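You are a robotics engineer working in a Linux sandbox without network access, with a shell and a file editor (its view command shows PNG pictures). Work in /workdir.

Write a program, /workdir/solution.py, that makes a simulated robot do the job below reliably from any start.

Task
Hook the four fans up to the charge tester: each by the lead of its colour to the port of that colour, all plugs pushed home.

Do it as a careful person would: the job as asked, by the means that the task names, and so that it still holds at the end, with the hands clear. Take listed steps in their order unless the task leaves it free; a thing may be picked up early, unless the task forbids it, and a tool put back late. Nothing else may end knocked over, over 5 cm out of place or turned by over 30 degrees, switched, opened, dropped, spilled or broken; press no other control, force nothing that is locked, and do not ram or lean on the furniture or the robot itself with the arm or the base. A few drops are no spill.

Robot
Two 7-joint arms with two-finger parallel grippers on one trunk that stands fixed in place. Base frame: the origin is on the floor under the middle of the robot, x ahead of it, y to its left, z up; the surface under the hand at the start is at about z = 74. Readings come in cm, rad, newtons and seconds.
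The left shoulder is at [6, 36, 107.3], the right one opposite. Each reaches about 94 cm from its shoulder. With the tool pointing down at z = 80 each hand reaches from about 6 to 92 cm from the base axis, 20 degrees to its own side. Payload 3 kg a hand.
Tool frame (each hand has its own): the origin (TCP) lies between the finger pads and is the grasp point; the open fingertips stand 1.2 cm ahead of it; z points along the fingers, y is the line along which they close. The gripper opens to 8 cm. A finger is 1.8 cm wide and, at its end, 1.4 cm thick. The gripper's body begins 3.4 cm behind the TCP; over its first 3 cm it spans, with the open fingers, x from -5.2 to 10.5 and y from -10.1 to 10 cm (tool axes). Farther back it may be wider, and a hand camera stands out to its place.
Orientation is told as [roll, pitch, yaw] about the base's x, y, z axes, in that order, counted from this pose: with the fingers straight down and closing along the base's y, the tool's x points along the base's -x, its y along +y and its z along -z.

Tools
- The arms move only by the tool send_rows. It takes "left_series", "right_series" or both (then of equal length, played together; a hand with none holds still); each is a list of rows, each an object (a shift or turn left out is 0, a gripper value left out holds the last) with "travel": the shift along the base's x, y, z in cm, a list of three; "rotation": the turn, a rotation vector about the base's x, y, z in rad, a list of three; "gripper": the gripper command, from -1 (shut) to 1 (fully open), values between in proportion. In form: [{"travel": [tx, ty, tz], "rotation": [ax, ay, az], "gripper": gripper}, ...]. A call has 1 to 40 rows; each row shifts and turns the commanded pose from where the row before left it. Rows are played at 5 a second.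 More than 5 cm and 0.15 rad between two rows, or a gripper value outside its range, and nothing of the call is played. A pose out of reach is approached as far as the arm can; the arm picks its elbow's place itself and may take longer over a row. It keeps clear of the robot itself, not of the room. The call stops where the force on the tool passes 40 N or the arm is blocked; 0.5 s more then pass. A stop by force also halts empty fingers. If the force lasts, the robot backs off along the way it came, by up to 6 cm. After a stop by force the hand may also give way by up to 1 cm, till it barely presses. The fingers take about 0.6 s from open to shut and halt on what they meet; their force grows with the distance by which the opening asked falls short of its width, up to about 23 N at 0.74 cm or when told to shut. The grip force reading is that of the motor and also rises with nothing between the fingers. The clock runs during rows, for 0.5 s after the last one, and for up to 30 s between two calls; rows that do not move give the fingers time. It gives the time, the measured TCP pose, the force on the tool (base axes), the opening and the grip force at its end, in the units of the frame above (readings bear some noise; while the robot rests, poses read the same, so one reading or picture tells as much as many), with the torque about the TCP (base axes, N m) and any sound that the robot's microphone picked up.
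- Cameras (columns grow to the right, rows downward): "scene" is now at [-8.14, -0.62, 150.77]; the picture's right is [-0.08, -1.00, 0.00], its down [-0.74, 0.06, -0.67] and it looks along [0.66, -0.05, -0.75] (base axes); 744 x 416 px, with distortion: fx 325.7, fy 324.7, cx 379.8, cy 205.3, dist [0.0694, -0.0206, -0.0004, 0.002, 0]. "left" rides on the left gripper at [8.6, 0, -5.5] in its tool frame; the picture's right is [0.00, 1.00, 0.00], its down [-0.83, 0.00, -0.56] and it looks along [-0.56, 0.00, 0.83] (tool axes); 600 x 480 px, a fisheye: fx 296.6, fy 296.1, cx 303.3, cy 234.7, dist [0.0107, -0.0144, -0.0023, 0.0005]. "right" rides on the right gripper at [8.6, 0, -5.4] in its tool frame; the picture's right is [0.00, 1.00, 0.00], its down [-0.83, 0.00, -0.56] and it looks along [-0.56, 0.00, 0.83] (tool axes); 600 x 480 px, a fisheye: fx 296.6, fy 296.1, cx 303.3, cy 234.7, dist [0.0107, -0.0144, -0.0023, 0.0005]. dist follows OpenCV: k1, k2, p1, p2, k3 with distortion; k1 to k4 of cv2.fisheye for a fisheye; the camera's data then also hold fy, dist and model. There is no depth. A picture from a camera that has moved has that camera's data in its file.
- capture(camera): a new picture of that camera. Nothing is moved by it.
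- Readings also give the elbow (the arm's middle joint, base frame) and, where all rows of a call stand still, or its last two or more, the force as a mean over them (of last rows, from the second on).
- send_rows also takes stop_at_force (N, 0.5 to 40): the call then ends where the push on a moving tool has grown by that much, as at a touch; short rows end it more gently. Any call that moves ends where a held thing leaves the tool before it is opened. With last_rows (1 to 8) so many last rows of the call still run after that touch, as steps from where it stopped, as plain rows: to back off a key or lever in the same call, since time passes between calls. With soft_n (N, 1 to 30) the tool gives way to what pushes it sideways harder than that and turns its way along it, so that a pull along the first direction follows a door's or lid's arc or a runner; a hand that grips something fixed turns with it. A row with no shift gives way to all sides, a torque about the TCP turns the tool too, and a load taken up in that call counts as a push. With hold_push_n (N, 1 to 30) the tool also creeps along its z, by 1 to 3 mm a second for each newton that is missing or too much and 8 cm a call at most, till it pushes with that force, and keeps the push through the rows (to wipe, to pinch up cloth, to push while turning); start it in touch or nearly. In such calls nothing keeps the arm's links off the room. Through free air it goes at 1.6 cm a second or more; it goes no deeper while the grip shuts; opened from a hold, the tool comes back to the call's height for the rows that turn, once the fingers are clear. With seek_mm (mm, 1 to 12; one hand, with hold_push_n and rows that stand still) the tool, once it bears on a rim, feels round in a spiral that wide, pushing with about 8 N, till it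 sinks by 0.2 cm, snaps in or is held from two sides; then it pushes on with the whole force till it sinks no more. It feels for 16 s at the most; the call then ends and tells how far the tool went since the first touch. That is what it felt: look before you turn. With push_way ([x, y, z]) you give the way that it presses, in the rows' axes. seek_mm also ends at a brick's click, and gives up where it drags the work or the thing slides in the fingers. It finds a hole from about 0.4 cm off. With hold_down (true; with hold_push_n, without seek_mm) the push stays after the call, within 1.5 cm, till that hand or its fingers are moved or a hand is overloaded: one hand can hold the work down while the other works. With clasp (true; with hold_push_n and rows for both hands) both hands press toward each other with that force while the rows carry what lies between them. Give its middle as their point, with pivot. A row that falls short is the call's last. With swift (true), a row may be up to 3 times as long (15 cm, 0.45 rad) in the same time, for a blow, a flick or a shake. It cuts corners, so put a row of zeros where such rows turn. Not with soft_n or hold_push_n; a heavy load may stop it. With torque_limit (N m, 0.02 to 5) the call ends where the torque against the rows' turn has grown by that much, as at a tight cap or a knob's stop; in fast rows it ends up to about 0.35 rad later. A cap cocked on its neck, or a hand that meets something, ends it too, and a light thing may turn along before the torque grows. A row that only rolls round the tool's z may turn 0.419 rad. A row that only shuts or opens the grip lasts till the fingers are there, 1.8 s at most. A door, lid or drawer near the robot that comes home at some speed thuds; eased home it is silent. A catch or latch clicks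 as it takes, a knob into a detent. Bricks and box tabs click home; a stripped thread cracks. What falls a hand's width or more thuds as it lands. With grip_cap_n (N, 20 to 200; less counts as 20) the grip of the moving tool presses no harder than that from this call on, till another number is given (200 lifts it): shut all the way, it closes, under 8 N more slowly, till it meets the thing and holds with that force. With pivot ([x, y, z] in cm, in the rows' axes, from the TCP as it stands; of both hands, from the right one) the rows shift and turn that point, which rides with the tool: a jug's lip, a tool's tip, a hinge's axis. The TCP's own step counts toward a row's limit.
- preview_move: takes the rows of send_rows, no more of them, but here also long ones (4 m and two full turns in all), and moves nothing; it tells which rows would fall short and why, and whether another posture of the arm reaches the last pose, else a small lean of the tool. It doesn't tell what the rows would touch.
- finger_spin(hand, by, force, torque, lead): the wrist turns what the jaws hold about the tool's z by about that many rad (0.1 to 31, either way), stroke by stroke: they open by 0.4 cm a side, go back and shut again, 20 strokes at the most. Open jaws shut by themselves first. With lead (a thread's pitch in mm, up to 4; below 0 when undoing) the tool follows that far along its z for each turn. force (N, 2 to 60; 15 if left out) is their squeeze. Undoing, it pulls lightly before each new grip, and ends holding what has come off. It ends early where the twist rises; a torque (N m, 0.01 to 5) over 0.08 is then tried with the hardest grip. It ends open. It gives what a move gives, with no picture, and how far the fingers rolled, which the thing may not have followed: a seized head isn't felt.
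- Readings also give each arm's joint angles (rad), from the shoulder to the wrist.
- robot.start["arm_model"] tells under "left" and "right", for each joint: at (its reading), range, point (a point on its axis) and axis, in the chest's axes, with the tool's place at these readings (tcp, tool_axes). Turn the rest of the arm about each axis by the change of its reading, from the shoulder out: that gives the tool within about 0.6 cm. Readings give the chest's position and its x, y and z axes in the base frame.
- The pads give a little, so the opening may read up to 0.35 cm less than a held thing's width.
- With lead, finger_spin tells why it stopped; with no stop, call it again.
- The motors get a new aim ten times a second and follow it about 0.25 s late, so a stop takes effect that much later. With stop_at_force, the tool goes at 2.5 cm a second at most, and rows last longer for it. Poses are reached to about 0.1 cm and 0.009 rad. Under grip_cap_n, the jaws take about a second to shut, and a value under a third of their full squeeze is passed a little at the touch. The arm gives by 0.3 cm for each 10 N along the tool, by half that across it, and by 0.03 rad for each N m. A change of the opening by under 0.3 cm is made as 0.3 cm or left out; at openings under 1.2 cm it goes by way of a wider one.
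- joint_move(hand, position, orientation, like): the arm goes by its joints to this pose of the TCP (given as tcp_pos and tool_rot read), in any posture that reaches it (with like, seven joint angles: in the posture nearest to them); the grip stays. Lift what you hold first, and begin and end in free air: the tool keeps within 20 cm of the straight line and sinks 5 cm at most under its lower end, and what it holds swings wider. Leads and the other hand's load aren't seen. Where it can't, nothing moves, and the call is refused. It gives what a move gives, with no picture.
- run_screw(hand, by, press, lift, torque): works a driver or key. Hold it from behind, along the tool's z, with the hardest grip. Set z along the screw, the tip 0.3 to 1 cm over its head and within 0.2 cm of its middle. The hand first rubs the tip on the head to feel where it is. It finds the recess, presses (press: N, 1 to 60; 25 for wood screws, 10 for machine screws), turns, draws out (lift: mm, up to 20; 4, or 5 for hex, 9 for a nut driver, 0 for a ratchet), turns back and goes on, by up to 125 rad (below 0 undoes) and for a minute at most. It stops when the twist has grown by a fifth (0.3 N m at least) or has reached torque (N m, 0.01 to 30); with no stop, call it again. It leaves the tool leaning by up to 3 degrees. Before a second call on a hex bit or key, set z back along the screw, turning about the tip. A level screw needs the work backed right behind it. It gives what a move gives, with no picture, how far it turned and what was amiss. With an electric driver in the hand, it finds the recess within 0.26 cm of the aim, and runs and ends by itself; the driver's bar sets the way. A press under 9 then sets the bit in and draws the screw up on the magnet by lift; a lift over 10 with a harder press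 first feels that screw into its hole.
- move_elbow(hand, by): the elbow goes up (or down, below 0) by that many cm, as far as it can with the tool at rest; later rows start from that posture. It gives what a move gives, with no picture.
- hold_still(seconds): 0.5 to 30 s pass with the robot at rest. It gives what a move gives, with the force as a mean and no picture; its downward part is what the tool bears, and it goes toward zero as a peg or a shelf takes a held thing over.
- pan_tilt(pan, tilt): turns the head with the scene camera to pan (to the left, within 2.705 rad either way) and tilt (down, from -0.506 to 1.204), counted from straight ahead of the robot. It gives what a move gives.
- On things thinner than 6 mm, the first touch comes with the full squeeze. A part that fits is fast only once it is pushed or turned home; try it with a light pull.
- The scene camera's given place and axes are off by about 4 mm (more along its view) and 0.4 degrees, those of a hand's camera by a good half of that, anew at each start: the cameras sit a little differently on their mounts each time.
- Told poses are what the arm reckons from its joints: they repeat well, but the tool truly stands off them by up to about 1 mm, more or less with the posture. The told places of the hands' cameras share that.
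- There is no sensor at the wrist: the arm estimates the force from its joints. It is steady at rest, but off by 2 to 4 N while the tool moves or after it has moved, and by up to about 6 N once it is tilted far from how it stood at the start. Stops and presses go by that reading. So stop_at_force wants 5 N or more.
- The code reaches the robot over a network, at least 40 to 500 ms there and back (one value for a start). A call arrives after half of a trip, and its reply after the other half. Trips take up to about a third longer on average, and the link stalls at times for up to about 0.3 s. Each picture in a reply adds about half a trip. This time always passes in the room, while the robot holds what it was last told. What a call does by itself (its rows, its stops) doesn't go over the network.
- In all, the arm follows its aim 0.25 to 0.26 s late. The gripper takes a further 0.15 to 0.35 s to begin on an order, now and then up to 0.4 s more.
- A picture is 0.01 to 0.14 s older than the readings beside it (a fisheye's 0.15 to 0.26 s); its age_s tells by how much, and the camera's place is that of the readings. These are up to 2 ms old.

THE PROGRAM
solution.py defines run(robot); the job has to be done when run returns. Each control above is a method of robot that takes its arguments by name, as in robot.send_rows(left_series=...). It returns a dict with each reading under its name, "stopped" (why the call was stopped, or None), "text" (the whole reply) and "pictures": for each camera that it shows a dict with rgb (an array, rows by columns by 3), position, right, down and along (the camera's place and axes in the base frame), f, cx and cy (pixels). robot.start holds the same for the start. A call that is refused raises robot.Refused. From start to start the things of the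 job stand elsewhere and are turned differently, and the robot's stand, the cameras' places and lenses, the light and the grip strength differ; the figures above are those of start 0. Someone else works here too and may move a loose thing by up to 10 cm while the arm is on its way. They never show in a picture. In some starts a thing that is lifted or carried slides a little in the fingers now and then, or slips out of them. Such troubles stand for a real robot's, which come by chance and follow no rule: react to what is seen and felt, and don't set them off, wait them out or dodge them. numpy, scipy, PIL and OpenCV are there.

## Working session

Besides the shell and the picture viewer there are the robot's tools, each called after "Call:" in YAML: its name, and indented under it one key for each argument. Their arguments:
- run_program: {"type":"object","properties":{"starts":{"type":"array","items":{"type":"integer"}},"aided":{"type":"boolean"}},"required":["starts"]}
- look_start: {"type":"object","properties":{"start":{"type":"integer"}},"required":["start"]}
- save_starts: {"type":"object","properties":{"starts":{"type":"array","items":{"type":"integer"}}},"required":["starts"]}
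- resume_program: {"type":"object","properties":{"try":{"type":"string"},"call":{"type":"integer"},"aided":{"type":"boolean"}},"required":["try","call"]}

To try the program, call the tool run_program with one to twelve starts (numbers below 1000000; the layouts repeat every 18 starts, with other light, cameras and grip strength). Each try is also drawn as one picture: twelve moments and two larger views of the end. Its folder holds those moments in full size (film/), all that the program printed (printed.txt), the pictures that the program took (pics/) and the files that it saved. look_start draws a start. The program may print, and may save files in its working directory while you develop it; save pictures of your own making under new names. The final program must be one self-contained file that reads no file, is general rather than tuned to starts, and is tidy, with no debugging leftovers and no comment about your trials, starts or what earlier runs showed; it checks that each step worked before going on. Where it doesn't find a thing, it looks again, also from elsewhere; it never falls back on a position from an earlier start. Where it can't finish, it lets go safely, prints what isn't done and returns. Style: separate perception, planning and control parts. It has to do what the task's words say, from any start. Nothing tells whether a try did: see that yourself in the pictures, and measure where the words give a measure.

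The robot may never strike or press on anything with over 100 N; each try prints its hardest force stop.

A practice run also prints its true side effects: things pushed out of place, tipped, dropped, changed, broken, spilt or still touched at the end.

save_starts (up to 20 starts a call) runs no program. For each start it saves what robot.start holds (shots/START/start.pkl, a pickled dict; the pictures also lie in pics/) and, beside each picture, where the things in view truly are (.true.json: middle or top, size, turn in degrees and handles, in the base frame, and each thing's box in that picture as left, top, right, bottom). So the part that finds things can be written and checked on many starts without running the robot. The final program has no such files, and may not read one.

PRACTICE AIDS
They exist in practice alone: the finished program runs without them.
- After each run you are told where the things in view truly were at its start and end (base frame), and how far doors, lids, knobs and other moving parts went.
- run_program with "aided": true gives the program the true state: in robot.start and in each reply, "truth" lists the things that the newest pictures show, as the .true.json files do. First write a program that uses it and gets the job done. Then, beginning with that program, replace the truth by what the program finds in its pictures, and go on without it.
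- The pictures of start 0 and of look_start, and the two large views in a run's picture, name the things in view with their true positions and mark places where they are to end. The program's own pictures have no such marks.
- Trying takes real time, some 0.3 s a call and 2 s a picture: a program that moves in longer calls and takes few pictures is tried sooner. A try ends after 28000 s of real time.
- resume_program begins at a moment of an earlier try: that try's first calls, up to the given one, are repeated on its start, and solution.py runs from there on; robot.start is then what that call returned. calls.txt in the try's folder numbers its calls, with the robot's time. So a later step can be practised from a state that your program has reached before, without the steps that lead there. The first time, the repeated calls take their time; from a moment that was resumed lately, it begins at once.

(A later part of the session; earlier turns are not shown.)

View /workdir/pics/a.png

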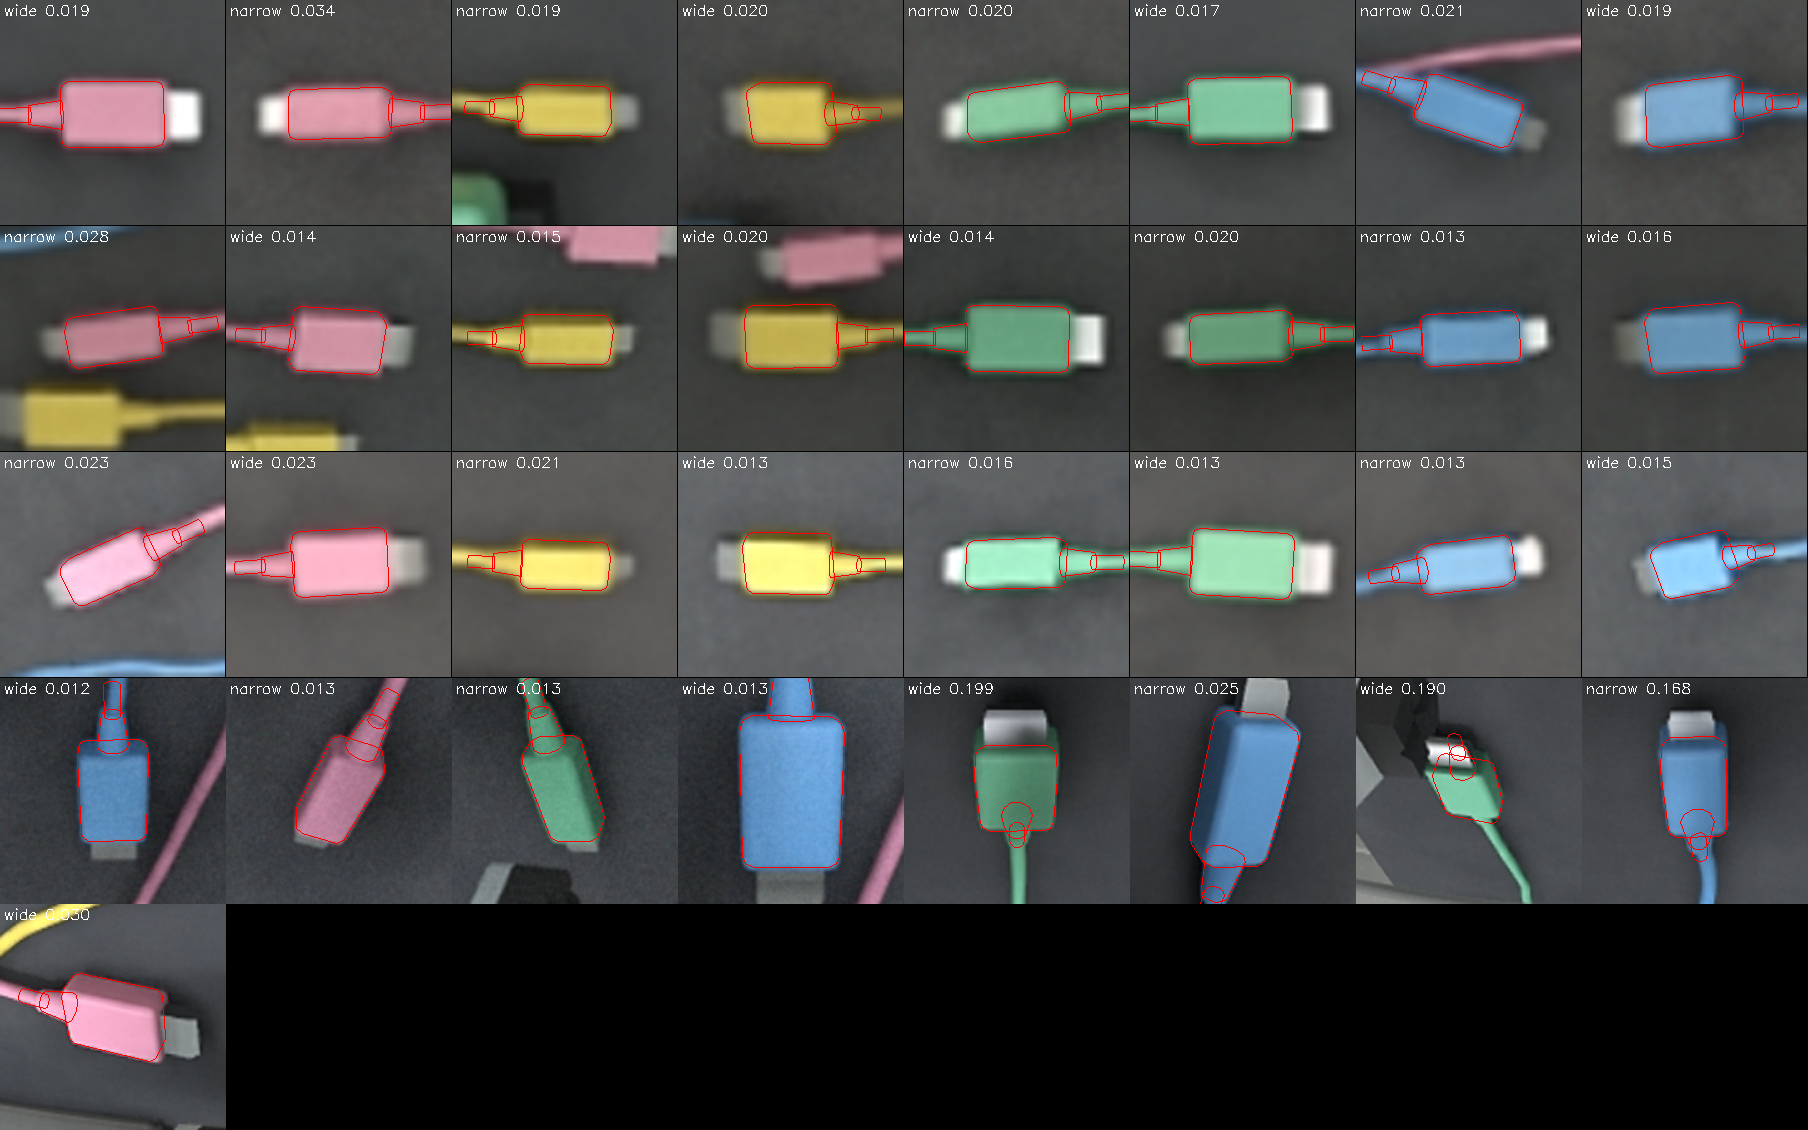

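```bash
cd /workdir; ls; ls src dev runs; cat dev/build.sh; cat src/10_geometry.py src/20_view.py
```

```text
__pycache__
dev
pics
runs
shots
solution.py
src
start0
dev:
base.py
build.sh
col.py
e1.py
e2.py
e3.py
e4.py
lib.py
mot.py
pads.npy
show.py
t_bench.py
t_plugs.py
util.py

runs:
002_start0
003_start0
004_start0
005_start0
007_start10
007_start13
007_start2
008_start13
009_start13

src:
10_geometry.py
20_view.py
30_bench.py
40_plugs.py
50_plan.py
70_control.py
#!/bin/bash
# build.sh [extra file]: joins the parts into solution.py
cd /workdir; cat src/*.py $1 > solution.py; python3 -m py_compile solution.py && wc -l solution.py; date
"""Hook four fans up to a charge tester, each by the lead of its colour.

Lengths are in cm, angles in rad, places in the robot's base frame. The parts
are: geometry, perception, planning, control, and the job that ties them up.
"""
import itertools
import math
from dataclasses import dataclass, field

import cv2
import numpy as np
from scipy import ndimage
from scipy.optimize import least_squares
from scipy.spatial import cKDTree
from scipy.spatial.transform import Rotation

# =============================================================================
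# Geometry: sizes of the things and of the hand
# =============================================================================

TABLE_Z = 74.0
UP = np.array([0.0, 0.0, 1.0])
HANDS = ("left", "right")

# Colours as multiples of the table top's red, green and blue.
COLOURS = {"pink": (2.90, 2.04, 2.28), "yellow": (2.93, 2.65, 1.33),
           "green": (1.77, 2.59, 2.10), "blue": (1.62, 2.24, 2.77)}

# Wide plugs go into the tester, narrow ones into the fans.
KINDS = ("wide", "narrow")
PLUG_WIDTH = {"wide": 1.7, "narrow": 1.3}
PLUG_TIP = {"wide": 1.2, "narrow": 1.0}
PLUG_LENGTH = 2.6
PLUG_HEIGHT = 1.0
LEAD_LENGTH = 51.0

SOCKET_SIZE = {"wide": (1.3, 0.58), "narrow": (0.95, 0.38)}
SOCKET_HEIGHT = 3.6
PORT_PITCH = 5.2
TESTER_TOP = 5.9
FAN_TOP = 5.0
FAN_WIDTH = 3.6

TOOL_DOWN = np.diag([-1.0, 1.0, -1.0])
CAMERA_PLACE = np.array([8.6, 0.0, -5.5])
CAMERA_DIP = 0.974
FINGERTIP = 1.25
HAND_BODY = 3.4


def unit(v):
    v = np.asarray(v, float)
    return v / np.maximum(np.linalg.norm(v, axis=-1, keepdims=True), 1e-12)


def wrap(angle):
    return (angle + math.pi) % (2 * math.pi) - math.pi


def direction(heading):
    return np.array([math.cos(heading), math.sin(heading), 0.0])


def bearing(v):
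    return math.atan2(v[1], v[0])


def at_height(point, height):
    """The point above or below the given one at that height over the table."""
    return np.array([point[0], point[1], TABLE_Z + height])


def turned(yaw=0.0, pitch=0.0, roll=0.0):
    return Rotation.from_euler("xyz", [roll, pitch, yaw]).as_matrix()


def tool_axes(yaw=0.0, pitch=0.0, roll=0.0):
    return turned(yaw, pitch, roll) @ TOOL_DOWN


@dataclass
class Pose:
    """A frame: its origin and, as columns, its axes."""
    pos: np.ndarray
    axes: np.ndarray

    def outer(self, points):
        return np.asarray(points, float) @ self.axes.T + self.pos

    def inner(self, points):
        return (np.asarray(points, float) - self.pos) @ self.axes

    def __matmul__(self, other):
        return Pose(self.outer(other.pos), self.axes @ other.axes)

    def inverse(self):
        return Pose(-self.pos @ self.axes, self.axes.T)

    def shifted(self, by):
        return Pose(self.pos + by, self.axes)

    def nudged(self, step):
        """Shifted by step[:3] and turned by step[3:], both in its own axes."""
        return self @ Pose(np.asarray(step[:3], float), Rotation.from_rotvec(step[3:]).as_matrix())

    def turn_to(self, other):
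        return Rotation.from_matrix(other.axes @ self.axes.T).as_rotvec()

    @property
    def heading(self):
        return bearing(self.axes[:, 0])


@dataclass
class Box:
    frame: Pose
    low: tuple
    high: tuple

    def corners(self, margin=0.0):
        spans = [(a - margin, b + margin) for a, b in zip(self.low, self.high)]
        return self.frame.outer(list(itertools.product(*spans)))

    def distance(self, points):
        """Signed distance of the points from the box."""
        p = self.frame.inner(points)
        over = np.maximum(np.array(self.low) - p, p - np.array(self.high))
        return np.linalg.norm(np.maximum(over, 0), axis=-1) + np.minimum(over.max(axis=-1), 0)


# =============================================================================
# Perception
# =============================================================================

class View:
    """A picture with its camera model and the lead colours that it shows."""

    def __init__(self, picture, mount=None):
        u, _, vt = np.linalg.svd(np.array([picture[k] for k in ("right", "down", "along")], float).T)
        self.pose = Pose(np.array(picture["position"], float), u @ vt)
        if mount is not None:
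            self.pose = self.pose.nudged(mount)
        self.focal = np.array([picture["f"], picture.get("fy", picture["f"])], float)
        self.centre = np.array([picture["cx"], picture["cy"]], float)
        self.dist = np.array(picture.get("dist", np.zeros(5)), float)
        self.fisheye = picture.get("model") == "fisheye"
        self.rgb = np.asarray(picture["rgb"], np.float32)
        balanced = self.rgb / self._table_colour()
        self.grey = balanced.mean(axis=2)
        self.chroma = cv2.GaussianBlur(balanced - self.grey[..., None], (0, 0), 0.6)
        self.saturation = np.linalg.norm(self.chroma, axis=2) / (cv2.GaussianBlur(self.grey, (0, 0), 0.6) + 0.1)
        self.clear = np.ones(self.grey.shape, bool)
        self._known = {}

    def _table_colour(self):
        """The median colour of the grey pixels that look down."""
        rows, cols = np.mgrid[0:self.rgb.shape[0]:6, 0:self.rgb.shape[1]:6]
        pixels = cv2.blur(self.rgb, (5, 5))[rows, cols]
        level = pixels.mean(axis=-1)
        grey = (np.ptp(pixels, axis=-1) < 0.27 * level) & (level > 25) & (level < 170)
        hits = self.on_level(np.stack([cols, rows], axis=-1), TABLE_Z)
        on_table = grey & (np.abs(hits[..., 0] - 62) < 24) & (np.abs(hits[..., 1]) < 50) & (rows < 300)
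        for chosen in (on_table, grey):
            if chosen.sum() > 100:
                return np.median(pixels[chosen], axis=0)
        return np.full(3, 80.0, np.float32)

    def _shades(self, colour):
        if colour not in self._known:
            model = np.array(COLOURS[colour], np.float32)
            hue = model - model.mean()
            strength = float(np.linalg.norm(hue))
            along = self.chroma @ (hue / strength)
            alike = np.clip((along / (np.linalg.norm(self.chroma, axis=2) + 1e-6) - 0.78) / 0.1, 0, 1)
            purity = alike * self.saturation * (model.mean() / strength) * np.clip((along - 0.04) / 0.04, 0, 1)
            tint = np.clip((purity - 0.2) / 0.2, 0, 1) * along / strength
            nearby = cv2.getStructuringElement(cv2.MORPH_ELLIPSE, (7, 7))
            blend = np.sqrt(np.maximum(tint * purity, 0))
            cover = np.clip((blend / np.maximum(cv2.dilate(blend, nearby), 0.45) - 0.2) / 0.55, 0, 1)
            self._known[colour] = tint.astype(np.float32), cover.astype(np.float32)
        return self._known[colour]

    def tint(self, colour):
        """For each pixel how much of the colour it shows: about 1 on a well lit plug."""
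        return self._shades(colour)[0]

    def cover(self, colour):
        """For each pixel the share that things of the colour cover, in light or shade."""
        return self._shades(colour)[1]

    def unhidden(self, boxes):
        """The pixels that show neither the camera's own hand nor one of the boxes."""
        mask = self.clear.astype(np.uint8)
        for box in boxes:
            corners = box.corners(0.2)
            if self.pose.inner(corners)[:, 2].min() > 0:
                cv2.fillConvexPoly(mask, cv2.convexHull(np.round(self.project(corners)).astype(np.int32)), 0)
        return mask

    def mask_hand(self, tool, opening):
        """Leave out what lies outside the lens's circle or shows the hand."""
        rows, cols = np.indices(self.grey.shape)
        self.clear = np.hypot(cols - self.centre[0], rows - self.centre[1]) < 1.03 * self.focal[0]
        rim = self.project(tool.outer([(2.9, y, -HAND_BODY) for y in np.linspace(-14, 14, 29)]))
        self.clear &= rows < np.interp(cols[0], *rim.T)
        fingers = [Box(tool, (-0.9, min(s * y, s * (y + thick)), back), (0.9, max(s * y, s * (y + thick)), front))
                   for s in (1, -1) for y, thick, back, front in (
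                       (opening / 2 - 0.05, 1.5, -1.0, FINGERTIP), (opening / 2 + 0.5, 2.5, -HAND_BODY, -0.8))]
        self.clear = self.unhidden(fingers) > 0

    def project(self, points):
        p = self.pose.inner(points)
        k = self.dist
        if self.fisheye:
            r = np.maximum(np.hypot(p[..., 0], p[..., 1]), 1e-9)
            t = np.arctan2(r, p[..., 2])
            xy = p[..., :2] * (t * self._fisheye_gain(t) / r)[..., None]
        else:
            x, y = np.moveaxis(p[..., :2] / np.maximum(p[..., 2:], 1e-3), -1, 0)
            r2 = np.minimum(x * x + y * y, 3.0)
            gain = 1 + r2 * (k[0] + r2 * (k[1] + r2 * k[4]))
            xy = np.stack([x * gain + 2 * k[2] * x * y + k[3] * (r2 + 2 * x * x),
                           y * gain + 2 * k[3] * x * y + k[2] * (r2 + 2 * y * y)], axis=-1)
        return xy * self.focal + self.centre

    def _fisheye_gain(self, t):
        k, t2 = self.dist, t * t
        return 1 + t2 * (k[0] + t2 * (k[1] + t2 * (k[2] + t2 * k[3])))

    def rays(self, pixels):
        xy = (np.asarray(pixels, float) - self.centre) / self.focal
        if self.fisheye:
            radius = np.maximum(np.linalg.norm(xy, axis=-1), 1e-9)
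            t = radius
            for _ in range(8):
                t = radius / self._fisheye_gain(t)
            d = np.concatenate([xy * (np.sin(t) / radius)[..., None], np.cos(t)[..., None]], axis=-1)
        else:
            xy = cv2.undistortPoints(xy.reshape(-1, 1, 2), np.eye(3), self.dist).reshape(xy.shape)
            d = unit(np.concatenate([xy, np.ones_like(xy[..., :1])], axis=-1))
        return d @ self.pose.axes.T

    def on_level(self, pixels, z):
        d = self.rays(pixels)
        return self.pose.pos + d * ((z - self.pose.pos[2]) / np.minimum(d[..., 2:], -1e-3))

    def sample(self, image, points):
        """The image's values where a 2-D array of points shows; 0 outside the picture."""
        q = np.clip(self.project(points), -9999, 9999).astype(np.float32)
        return cv2.remap(np.asarray(image, np.float32), q[..., 0], q[..., 1], cv2.INTER_LINEAR)


def sheet(frame, first, second, step, axes=(0, 1)):
    """A grid of points in the plane of two of the frame's axes."""
    a = np.arange(first[0], first[1] + step / 2, step)
    b = np.arange(second[0], second[1] + step / 2, step)
    return frame.pos + a[:, None, None] * frame.axes[:, axes[0]] + b[None, :, None] * frame.axes[:, axes[1]]


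def patch_mean(image, step, first, second):
    """At each cell the mean over the rectangle that spans these offsets from it."""
    size = [max(1, 2 * round(((b - a) / step - 1) / 2) + 1) for a, b in (first, second)]
    shift = [(a + b) / (2 * step) for a, b in (first, second)]
    mean = cv2.blur(np.asarray(image, np.float32), size[::-1], borderType=cv2.BORDER_CONSTANT)
    return cv2.warpAffine(mean, np.float32([[1, 0, -shift[1]], [0, 1, -shift[0]]]), mean.shape[::-1])


def peak(score):
    return np.unravel_index(np.argmax(score), score.shape)


# Outline of the open hand's dark finger pad as its camera sees it (tool frame).
PAD_OUTLINE = np.array([
    (0.53, -5.17, 1.19), (0.55, -4.12, 1.21), (0.42, -3.98, 1.03), (0.32, -3.98, 0.86),
    (0.17, -3.74, 0.62), (-0.05, -3.70, 0.28), (-0.28, -3.92, -0.08), (-0.42, -3.84, -0.29),
    (-0.63, -3.93, -0.62), (-0.64, -4.71, -0.64), (-0.14, -5.53, 0.14)])


def fit_mount(view, tool):
    """How the hand camera sits off its told pose, from where it shows the open pads."""
    shade = cv2.GaussianBlur(np.sqrt(view.grey), (0, 0), 0.8)
    middles, seen = [], []
    for side in (1, -1):
        outline = tool.outer(PAD_OUTLINE * [1, side, 1])
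        corners = view.project(outline)
        points, normals = [], []
        for a, b in zip(corners, np.roll(corners, -1, axis=0)):
            normal = side * unit([b[1] - a[1], a[0] - b[0]])
            count = max(1, int(np.linalg.norm(b - a) / 2))
            points += [a + (b - a) * (i + 0.5) / count for i in range(count)]
            normals += [normal] * count
        shift = np.zeros(2)
        for span, step in ((24, 1.0), (1.2, 0.1)):
            offsets = np.arange(-span, span + step / 2, step)
            shifts = shift + np.array(list(itertools.product(offsets, offsets)))
            edge = shifts[:, None] + np.array(points)
            outside, inside = (ndimage.map_coordinates(shade, np.moveaxis((edge + s * np.array(normals))[..., ::-1], -1, 0), order=1)
                               for s in (1.2, -1.2))
            contrast = np.tanh((outside - inside) / 0.3).mean(axis=1)
            shift = shifts[np.argmax(contrast)]
        if contrast.max() < 0.3:
            return None
        middles.append(outline.mean(axis=0))
        seen.append(view.project(middles[-1]) + shift)
    sights = view.rays(seen) @ view.pose.axes
    spread = np.array([0.15, 0.15, 0.3, 0.004, 0.004, 0.004])

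    def misfit(step):
        off = unit(view.pose.nudged(step * spread).inner(middles)) - sights
        return np.concatenate([off.ravel() / 0.001, step])
    return least_squares(misfit, np.zeros(6)).x * spread
```

```bash
cd /workdir; cat src/30_bench.py src/40_plugs.py
```

```text
@dataclass
class Bench:
    """The fixed things. Each frame's x points into the sockets."""
    frame: Pose                 # on the table, under the middle of the tester's front
    sockets: dict               # (colour, kind) -> frame in the socket's mouth
    table: Box = None

    def fixtures(self):
        boxes = [Box(self.frame, (0, y, 0), (14, y + 5.4, TESTER_TOP)) for y in (-10.8, -5.4, 0, 5.4)]
        for (_, kind), socket in self.sockets.items():
            if kind == "narrow":
                foot = Pose(at_height(socket.pos, 0), socket.axes)
                boxes += [Box(foot, (0, -1.8, 2.4), (12, 1.8, FAN_TOP)),        # handle
                          Box(foot, (1.0, -2.7, 0), (12, 2.7, 3.0)),            # cradle
                          Box(foot, (4.0, -2.7, 0), (6.0, 2.7, FAN_TOP + 0.4)),  # strap
                          Box(foot, (11, -4.9, 0), (21, 4.9, FAN_TOP + 1.3))]   # head
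        return boxes


def overlay(views, image_of, points):
    """Mean, over the views that cover each point, of their images there."""
    total = sum(v.sample(image_of(v) * v.clear, points) for v in views)
    count = sum(v.sample(v.clear, points) for v in views)
    return total / np.maximum(count, 1)


def find_tester(views):
    """Rough frame of the tester and its ports' colours from right to left, or None."""
    step, best = 0.4, (0.3, None)
    slots = (np.arange(4) - 1.5) * PORT_PITCH
    for heading in np.radians(np.arange(-32, 33, 2)):
        frame = Pose(at_height((70, 0), TESTER_TOP), turned(heading))
        points = sheet(frame, (-35, 45), (-60, 60), step)
        white = overlay(views, lambda v: (v.grey > 1.9) & (v.saturation < 0.1), points)
        plate = patch_mean(white, step, (5, 12), (-10, 10))
        label = {}
        for colour in COLOURS:
            shown = overlay(views, lambda v: np.minimum(v.tint(colour) / 0.3, 1) * (v.grey > 1.3), points)
            for i, y in enumerate(slots):
                label[colour, i] = patch_mean(shown, step, (0.8, 4.0), (y - 2.2, y + 2.2))
        for order in itertools.permutations(COLOURS):
            labels = np.array([label[colour, i] for i, colour in enumerate(order)])
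            score = plate * (labels.mean(axis=0) + labels.min(axis=0)) / 2
            if score.max() > best[0]:
                best = (score.max(), (Pose(at_height(points[peak(score)], 0), frame.axes), order))
    return best[1]


def find_fan(views, tester, colour):
    """Rough frame of the socket in that fan's handle, or None."""
    step, best = 0.25, (0.45, None)
    half = FAN_WIDTH / 2
    for turn in np.radians(np.arange(-15, 16, 3)):
        frame = Pose(at_height(tester.pos, FAN_TOP), turned(tester.heading + turn))
        points = sheet(frame, (-20, 40), (-50, 50), step)
        shown = overlay(views, lambda v: np.minimum(v.tint(colour) / 0.3, 1) * (v.grey > 1.2), points)
        grip = patch_mean(shown, step, (0, 4), (-half, half))
        neck = patch_mean(shown, step, (6, 11), (-half, half))
        head = patch_mean(shown, step, (13, 20), (-4, 4))
        around = (patch_mean(shown, step, (0, 10), (half, half + 1)) + patch_mean(shown, step, (0, 10), (-half - 1, -half))
                  + patch_mean(shown, step, (-1.5, 0), (-half, half)) + patch_mean(shown, step, (4.2, 5.7), (-half, half)))
        score = np.sqrt(np.maximum(grip * neck, 0)) * np.minimum(head / 0.2, 1) - around / 6
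        if score.max() > best[0]:
            best = (score.max(), Pose(at_height(points[peak(score)], SOCKET_HEIGHT), frame.axes))
    return best[1]


def find_bench(views):
    """Rough places of all eight sockets from far views, or None."""
    tester = find_tester(views)
    if tester is None:
        return None
    frame, order = tester
    sockets = {}
    for i, colour in enumerate(order):
        sockets[colour, "wide"] = Pose(frame.outer([0, (i - 1.5) * PORT_PITCH, SOCKET_HEIGHT]), frame.axes)
        sockets[colour, "narrow"] = find_fan(views, frame, colour)
    return Bench(frame, sockets) if all(s is not None for s in sockets.values()) else None


def spot_socket(view, socket, kind, search):
    """Where the view shows the socket's dark mouth in the plane of its face, or None."""
    colour, step = kind[0], 0.02
    w, h = np.array(SOCKET_SIZE[kind[1]]) / 2 + 0.05
    points = sheet(socket, (-search - w - 0.4, search + w + 0.4), (-search - h - 0.4, search + h + 0.4), step, (1, 2))
    tint = view.sample(view.tint(colour), points)
    sides = np.array([patch_mean(tint, step, *span) for span in (
        ((-w - 0.35, -w), (-h, h)), ((w, w + 0.35), (-h, h)), ((-w, w), (-h - 0.35, -h)), ((-w, w), (h, h + 0.35)))])
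    score = (sides.min(axis=0) - patch_mean(tint, step, (-w, w), (-h, h))) / (sides.max(axis=0) + 0.03)
    rough = peak(score)
    if score[rough] < 0.3:
        return None
    local = socket.inner(points) - socket.inner(points[rough])
    close = (np.abs(local[..., 1]) < w + 0.25) & (np.abs(local[..., 2]) < h + 0.25)
    grey = view.sample(view.grey, points)[close]
    dark, light = np.percentile(grey, (10, 75))
    weight = np.clip(((light - grey) / max(light - dark, 1e-3) - 0.3) / 0.4, 0, 1)
    return weight @ points[close] / weight.sum() if weight.any() else None


def fan_heading(view, socket, colour):
    """The way from the fan's socket to the middle of its round head, or None."""
    step = 0.05
    points = sheet(Pose(socket.outer([16.0, 0, 0]), socket.axes), (-8, 8), (0.6, 2.0), step, (1, 2))
    across = view.sample(view.tint(colour), points).mean(axis=1)
    shown = np.flatnonzero(across > 0.4 * np.percentile(across, 65))
    if len(shown) == 0 or not 8.0 < (shown[-1] - shown[0]) * step < 11.0:
        return None
    return bearing((points[shown[0], 0] + points[shown[-1], 0]) / 2 - socket.pos)


def locate_socket(views, rough, key):
    """The socket's frame from the near views that show its mouth, or None."""
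    sights = []
    for view in views:
        x, y, _ = rough.inner(view.pose.pos)
        spot = spot_socket(view, rough, key, 1.2) if abs(y) < -1.15 * x else None
        if spot is not None:
            sights.append((abs(y), view, unit(spot - view.pose.pos)))
    if len(sights) < 2:
        return None

    def misfit(p):
        off = [np.cross(p - view.pose.pos, ray) / 0.08 for _, view, ray in sights]
        return np.concatenate(off + [(p - rough.pos) / [1.0, 1.0, 0.15]])
    fit = least_squares(misfit, rough.pos, loss="soft_l1")
    socket = Pose(fit.x, rough.axes)
    print(key, len(sights), fit.x.round(2), np.abs(fit.fun).max().round(1))  # DEV
    if np.abs(fit.fun).max() > 5:
        return None
    if key[1] == "narrow":
        heading = fan_heading(min(sights, key=lambda s: s[0])[1], socket, key[0])
        if heading is not None:
            socket.axes = turned(heading)
    return socket


def align_ports(bench):
    """Set the tester's frame and its ports' axes by the row of the ports."""
    keys = [key for key in bench.sockets if key[1] == "wide"]
    row = bench.frame.inner([bench.sockets[key].pos for key in keys])
    slope = np.polyfit(row[:, 1], row[:, 0], 1)[0]
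    bench.frame = Pose(at_height(bench.frame.outer(row.mean(axis=0)), 0), turned(bench.frame.heading - math.atan(slope)))
    for key in keys:
        bench.sockets[key].axes = bench.frame.axes


def find_table(views, frame):
    """The stretch of the grey table top that lies before the fixtures."""
    step = 0.4
    points = sheet(frame, (-60, -2), (-80, 80), step)
    grey = overlay(views, lambda v: (cv2.blur(v.saturation, (5, 5)) < 0.065) & (np.abs(v.grey - 1) < 0.45), points)
    depth, across = frame.inner(points[:, 0])[:, 0], frame.inner(points[0])[:, 1]

    def edge(places, share):
        """The first place, going outward, where the top has ended."""
        ended = np.flatnonzero(ndimage.maximum_filter1d(share, 5) < 0.45)
        return places[max(ended[0] - 2, 0)] if len(ended) else places[-1]
    ahead = depth < -15
    front = edge(depth[ahead][::-1], grey[ahead][:, np.abs(across) < 45].mean(axis=1)[::-1])
    share = grey[depth > front + 2].mean(axis=0)
    left, right = across > 25, across < -25
    return Box(frame, (front, edge(across[right][::-1], share[right][::-1]), -50), (50, edge(across[left], share[left]), 50))


@dataclass
class Plug:
    """A plug's frame lies in the middle of its coloured body, with x toward the metal tip."""
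    colour: str
    kind: str
    pose: Pose
    misfit: float = 0.0

    @property
    def key(self):
        return self.colour, self.kind

    @property
    def on_edge(self):
        return abs(self.pose.axes[2, 2]) < 0.7

    @property
    def width(self):
        return PLUG_HEIGHT if self.on_edge else PLUG_WIDTH[self.kind]

    def box(self):
        half = np.array([PLUG_LENGTH, PLUG_WIDTH[self.kind], PLUG_HEIGHT]) / 2
        return Box(self.pose, tuple(-half - [0.8, 0, 0]), tuple(half + [PLUG_TIP[self.kind], 0, 0]))


@dataclass
class Scene:
    """The loose plugs, and by colour the places on the table where the leads show."""
    plugs: list = field(default_factory=list)
    cords: dict = field(default_factory=dict)

    def room(self, points, colour):
        """How far each point lies from the nearest lead of another colour."""
        others = np.vstack([[[1e3, 1e3, 0]]] + [c for name, c in self.cords.items() if name != colour])
        return cKDTree(others[:, :2]).query(np.asarray(points)[..., :2])[0]


def seat(socket):
    """The frame of a plug that is home in the socket."""
    return Pose(socket.outer([-PLUG_LENGTH / 2 - 0.05, 0, 0]), socket.axes)


def plug_solids(kind):
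    """Corner points of the plug's rounded body, its boot and the first bit of its cord."""
    radius = 0.2
    core = np.array([PLUG_LENGTH, PLUG_WIDTH[kind], PLUG_HEIGHT]) / 2 - radius
    corner = core + radius * unit([(1, 0, 0), (0, 1, 0), (0, 0, 1), (1, 1, 0), (1, 0, 1), (0, 1, 1)])
    body = np.vstack([corner * signs for signs in itertools.product((1, -1), repeat=3)])

    def rings(*levels):
        return np.array([(x, r * math.cos(a), r * math.sin(a)) for x, r in levels for a in np.arange(10) * math.pi / 5])
    return body, rings((-1.3, 0.38), (-2.15, 0.26)), rings((-2.1, 0.19), (-2.9, 0.19))


def outline_distance(view, pose, solids, pixels):
    """Signed distance of the pixels from the solids' outline in the view."""
    distances = []
    for solid in solids:
        hull = cv2.convexHull(view.project(pose.outer(solid)).astype(np.float32))[:, 0].astype(float)
        normals = unit((np.roll(hull, -1, axis=0) - hull)[:, ::-1] * [1, -1])
        distances.append((pixels @ normals.T - (hull * normals).sum(axis=1)).max(axis=1))
    return np.min(distances, axis=0)


def fit_plug(view, usable, guess, spread):
    """Fit the plug's outline to the view.

    spread tells how far off the guess may be, as shifts and turns in the
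    plug's own axes. The misfit is the wrongly covered share of the outline's area.
    """
    solids, spread = plug_solids(guess.kind), np.asarray(spread, float)
    scale = view.focal[0] / np.linalg.norm(guess.pose.pos - view.pose.pos)
    middle = view.project(guess.pose.pos)
    foreign = np.max([view.cover(c) for c in COLOURS if c != guess.colour], axis=0)
    rows, cols = np.nonzero(usable * (cv2.dilate(foreign, None) < 0.5))
    near = np.hypot(cols - middle[0], rows - middle[1]) < 3.2 * scale
    rows, cols = rows[near], cols[near]
    pixels = np.stack([cols, rows], axis=1).astype(float)

    def drawn(step, chosen, soft):
        distance = outline_distance(view, guess.pose.nudged(step[:6] * spread), solids, pixels[chosen])
        return np.clip(0.5 - (distance - OUTLINE_GROWTH - 0.2 * step[6]) / soft, 0, 1)

    step = np.zeros(7)
    for blur in (0.22 * scale, 0.08 * scale, 0.5):
        soft = 2.5 * math.hypot(blur, 0.7)
        pose = guess.pose.nudged(step[:6] * spread)
        judged = np.linalg.norm(pixels - view.project(pose.outer([-3.3, 0, 0])), axis=1) > np.linalg.norm(
            np.subtract(*view.project(pose.outer([(-3.3, 0, 0), (-2.2, 0, 0)]))))
        stride = max(1, int(blur))
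        chosen = judged & (np.abs(outline_distance(view, pose, solids, pixels)) < 1.5 * soft + 1)
        chosen &= (rows % stride == 0) & (cols % stride == 0)
        if chosen.sum() < 12:
            return Plug(guess.colour, guess.kind, guess.pose, 9.0)
        seen = cv2.GaussianBlur(view.cover(guess.colour), (0, 0), blur)[rows, cols]

        def misfit(s):
            return np.concatenate([(drawn(s - 1, chosen, soft) - seen[chosen]) * stride, s - 1])
        step = least_squares(misfit, step + 1, diff_step=0.01, max_nfev=12, xtol=1e-3, ftol=1e-3).x - 1
    model = drawn(step, judged, soft)
    wrong = np.square(model - seen[judged]).sum() + np.square(step).sum()
    return Plug(guess.colour, guess.kind, guess.pose.nudged(step[:6] * spread), wrong / max(model.sum(), 1))


OUTLINE_GROWTH = 0.3


def lying(place, heading, kind, on_edge=False):
    """The frame of a plug that rests on the table."""
    height = (PLUG_WIDTH[kind] if on_edge else PLUG_HEIGHT) / 2
    return Pose(at_height(place, height), turned(heading, 0, math.pi / 2 * on_edge))


def thick_ends(cover, points, step):
    """Places and headings in a top view where a lead ends in something like a plug."""
    def block(xs, ys):
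        return np.array(list(itertools.product(xs, ys))) / step
    parts = ((block(np.linspace(-1.1, 1.1, 7), (-0.5, -0.25, 0, 0.25, 0.5)), 1.0),
             (block(np.linspace(-1.1, 1.1, 5), (-1.5, -1.2, 1.2, 1.5)), -0.6),
             (block((1.8, 2.2, 2.6), (-0.6, -0.3, 0, 0.3, 0.6)), -0.7),
             (block((-1.9, -2.3), (-0.8, 0.8)), -0.4),
             (block((-1.7, -2.1, -2.5, -2.9), (0,)), 0.25))
    disc = cv2.getStructuringElement(cv2.MORPH_ELLIPSE, (round(1.4 / step) | 1,) * 2).astype(np.float32)
    thick = cv2.filter2D(cover, -1, disc / disc.sum())
    first = bearing(points[1, 0] - points[0, 0])
    shifts = block(np.linspace(-0.9, 0.9, 9), np.linspace(-0.9, 0.9, 9))
    angles = np.radians(np.arange(0, 360, 8))
    spins = np.array([turned(a)[:2, :2].T for a in angles])
    ends = []
    for _ in range(6):
        cell = peak(thick)
        if thick[cell] < 0.62:
            break
        cv2.circle(thick, (int(cell[1]), int(cell[0])), round(2.2 / step), 0, -1)
        score = sum(weight * ndimage.map_coordinates(
            cover, np.moveaxis(np.array(cell) + shifts[:, None, None] + part @ spins, -1, 0), order=1).mean(axis=-1)
            for part, weight in parts)
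        i, j = peak(score)
        if score[i, j] > 0.65:
            place = points[cell] + turned(first) @ [*(shifts[i] * step), 0]
            ends.append((score[i, j], place, first + angles[j]))
    return [end[1:] for end in sorted(ends, key=lambda end: -end[0])]


def read_plug(view, usable, colour, place, heading, close):
    """The fits of each kind of plug, lying flat or, in a close view, on edge; best first."""
    fits = []
    for kind, on_edge in itertools.product(KINDS, (False, True) if close else (False,)):
        spread = (1, 0.05, 1, 0.03, 0.3, 0.04) if on_edge else (1, 1, 0.05, 0.03, 0.04, 0.3)
        plug = fit_plug(view, usable, Plug(colour, kind, lying(place, heading, kind, on_edge)), spread)
        plug.misfit += 0.004 * on_edge
        fits.append(plug)
    return sorted(fits, key=lambda plug: plug.misfit)


def read_scene(views, points, boxes, wanted, close=False):
    """Map the leads over the grid of points and find the wanted plugs, given as keys."""
    step = np.linalg.norm(points[1, 0] - points[0, 0])
    usable = [view.unhidden(boxes) for view in views]
    ranges = np.array([np.where(view.sample(mask, points) > 0.5, np.linalg.norm(points - view.pose.pos, axis=-1), 1e3)
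                       for view, mask in zip(views, usable)])
    nearest = np.argmin(ranges, axis=0)
    scene = Scene()
    for colour in COLOURS:
        cover = np.choose(nearest, [v.sample(v.cover(colour) * mask, points) for v, mask in zip(views, usable)])
        _, labels, stats, _ = cv2.connectedComponentsWithStats((cover > 0.5).astype(np.uint8))
        scene.cords[colour] = points[(labels > 0) & (stats[labels, cv2.CC_STAT_AREA] * step ** 2 > 0.4)]
        kinds = [kind for kind in KINDS if (colour, kind) in wanted]
        readings = []
        for place, heading in thick_ends(cover, points, step)[:3] if kinds else []:
            i = nearest[peak(-np.linalg.norm(points - place, axis=-1))]
            fits = read_plug(views[i], usable[i], colour, place, heading, close)
            if fits[0].misfit < 0.45 and all(np.linalg.norm(fits[0].pose.pos - r[0].pose.pos) > 1.0 for r in readings):
                readings.append([plug for plug in fits if plug.kind in kinds])
        count = min(len(readings), len(kinds))
        choices = [plugs for some in itertools.combinations(readings, count) for plugs in itertools.product(*some)
                   if len({plug.kind for plug in plugs}) == count]
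        scene.plugs += min(choices, key=lambda plugs: sum(plug.misfit for plug in plugs))
    return scene
```

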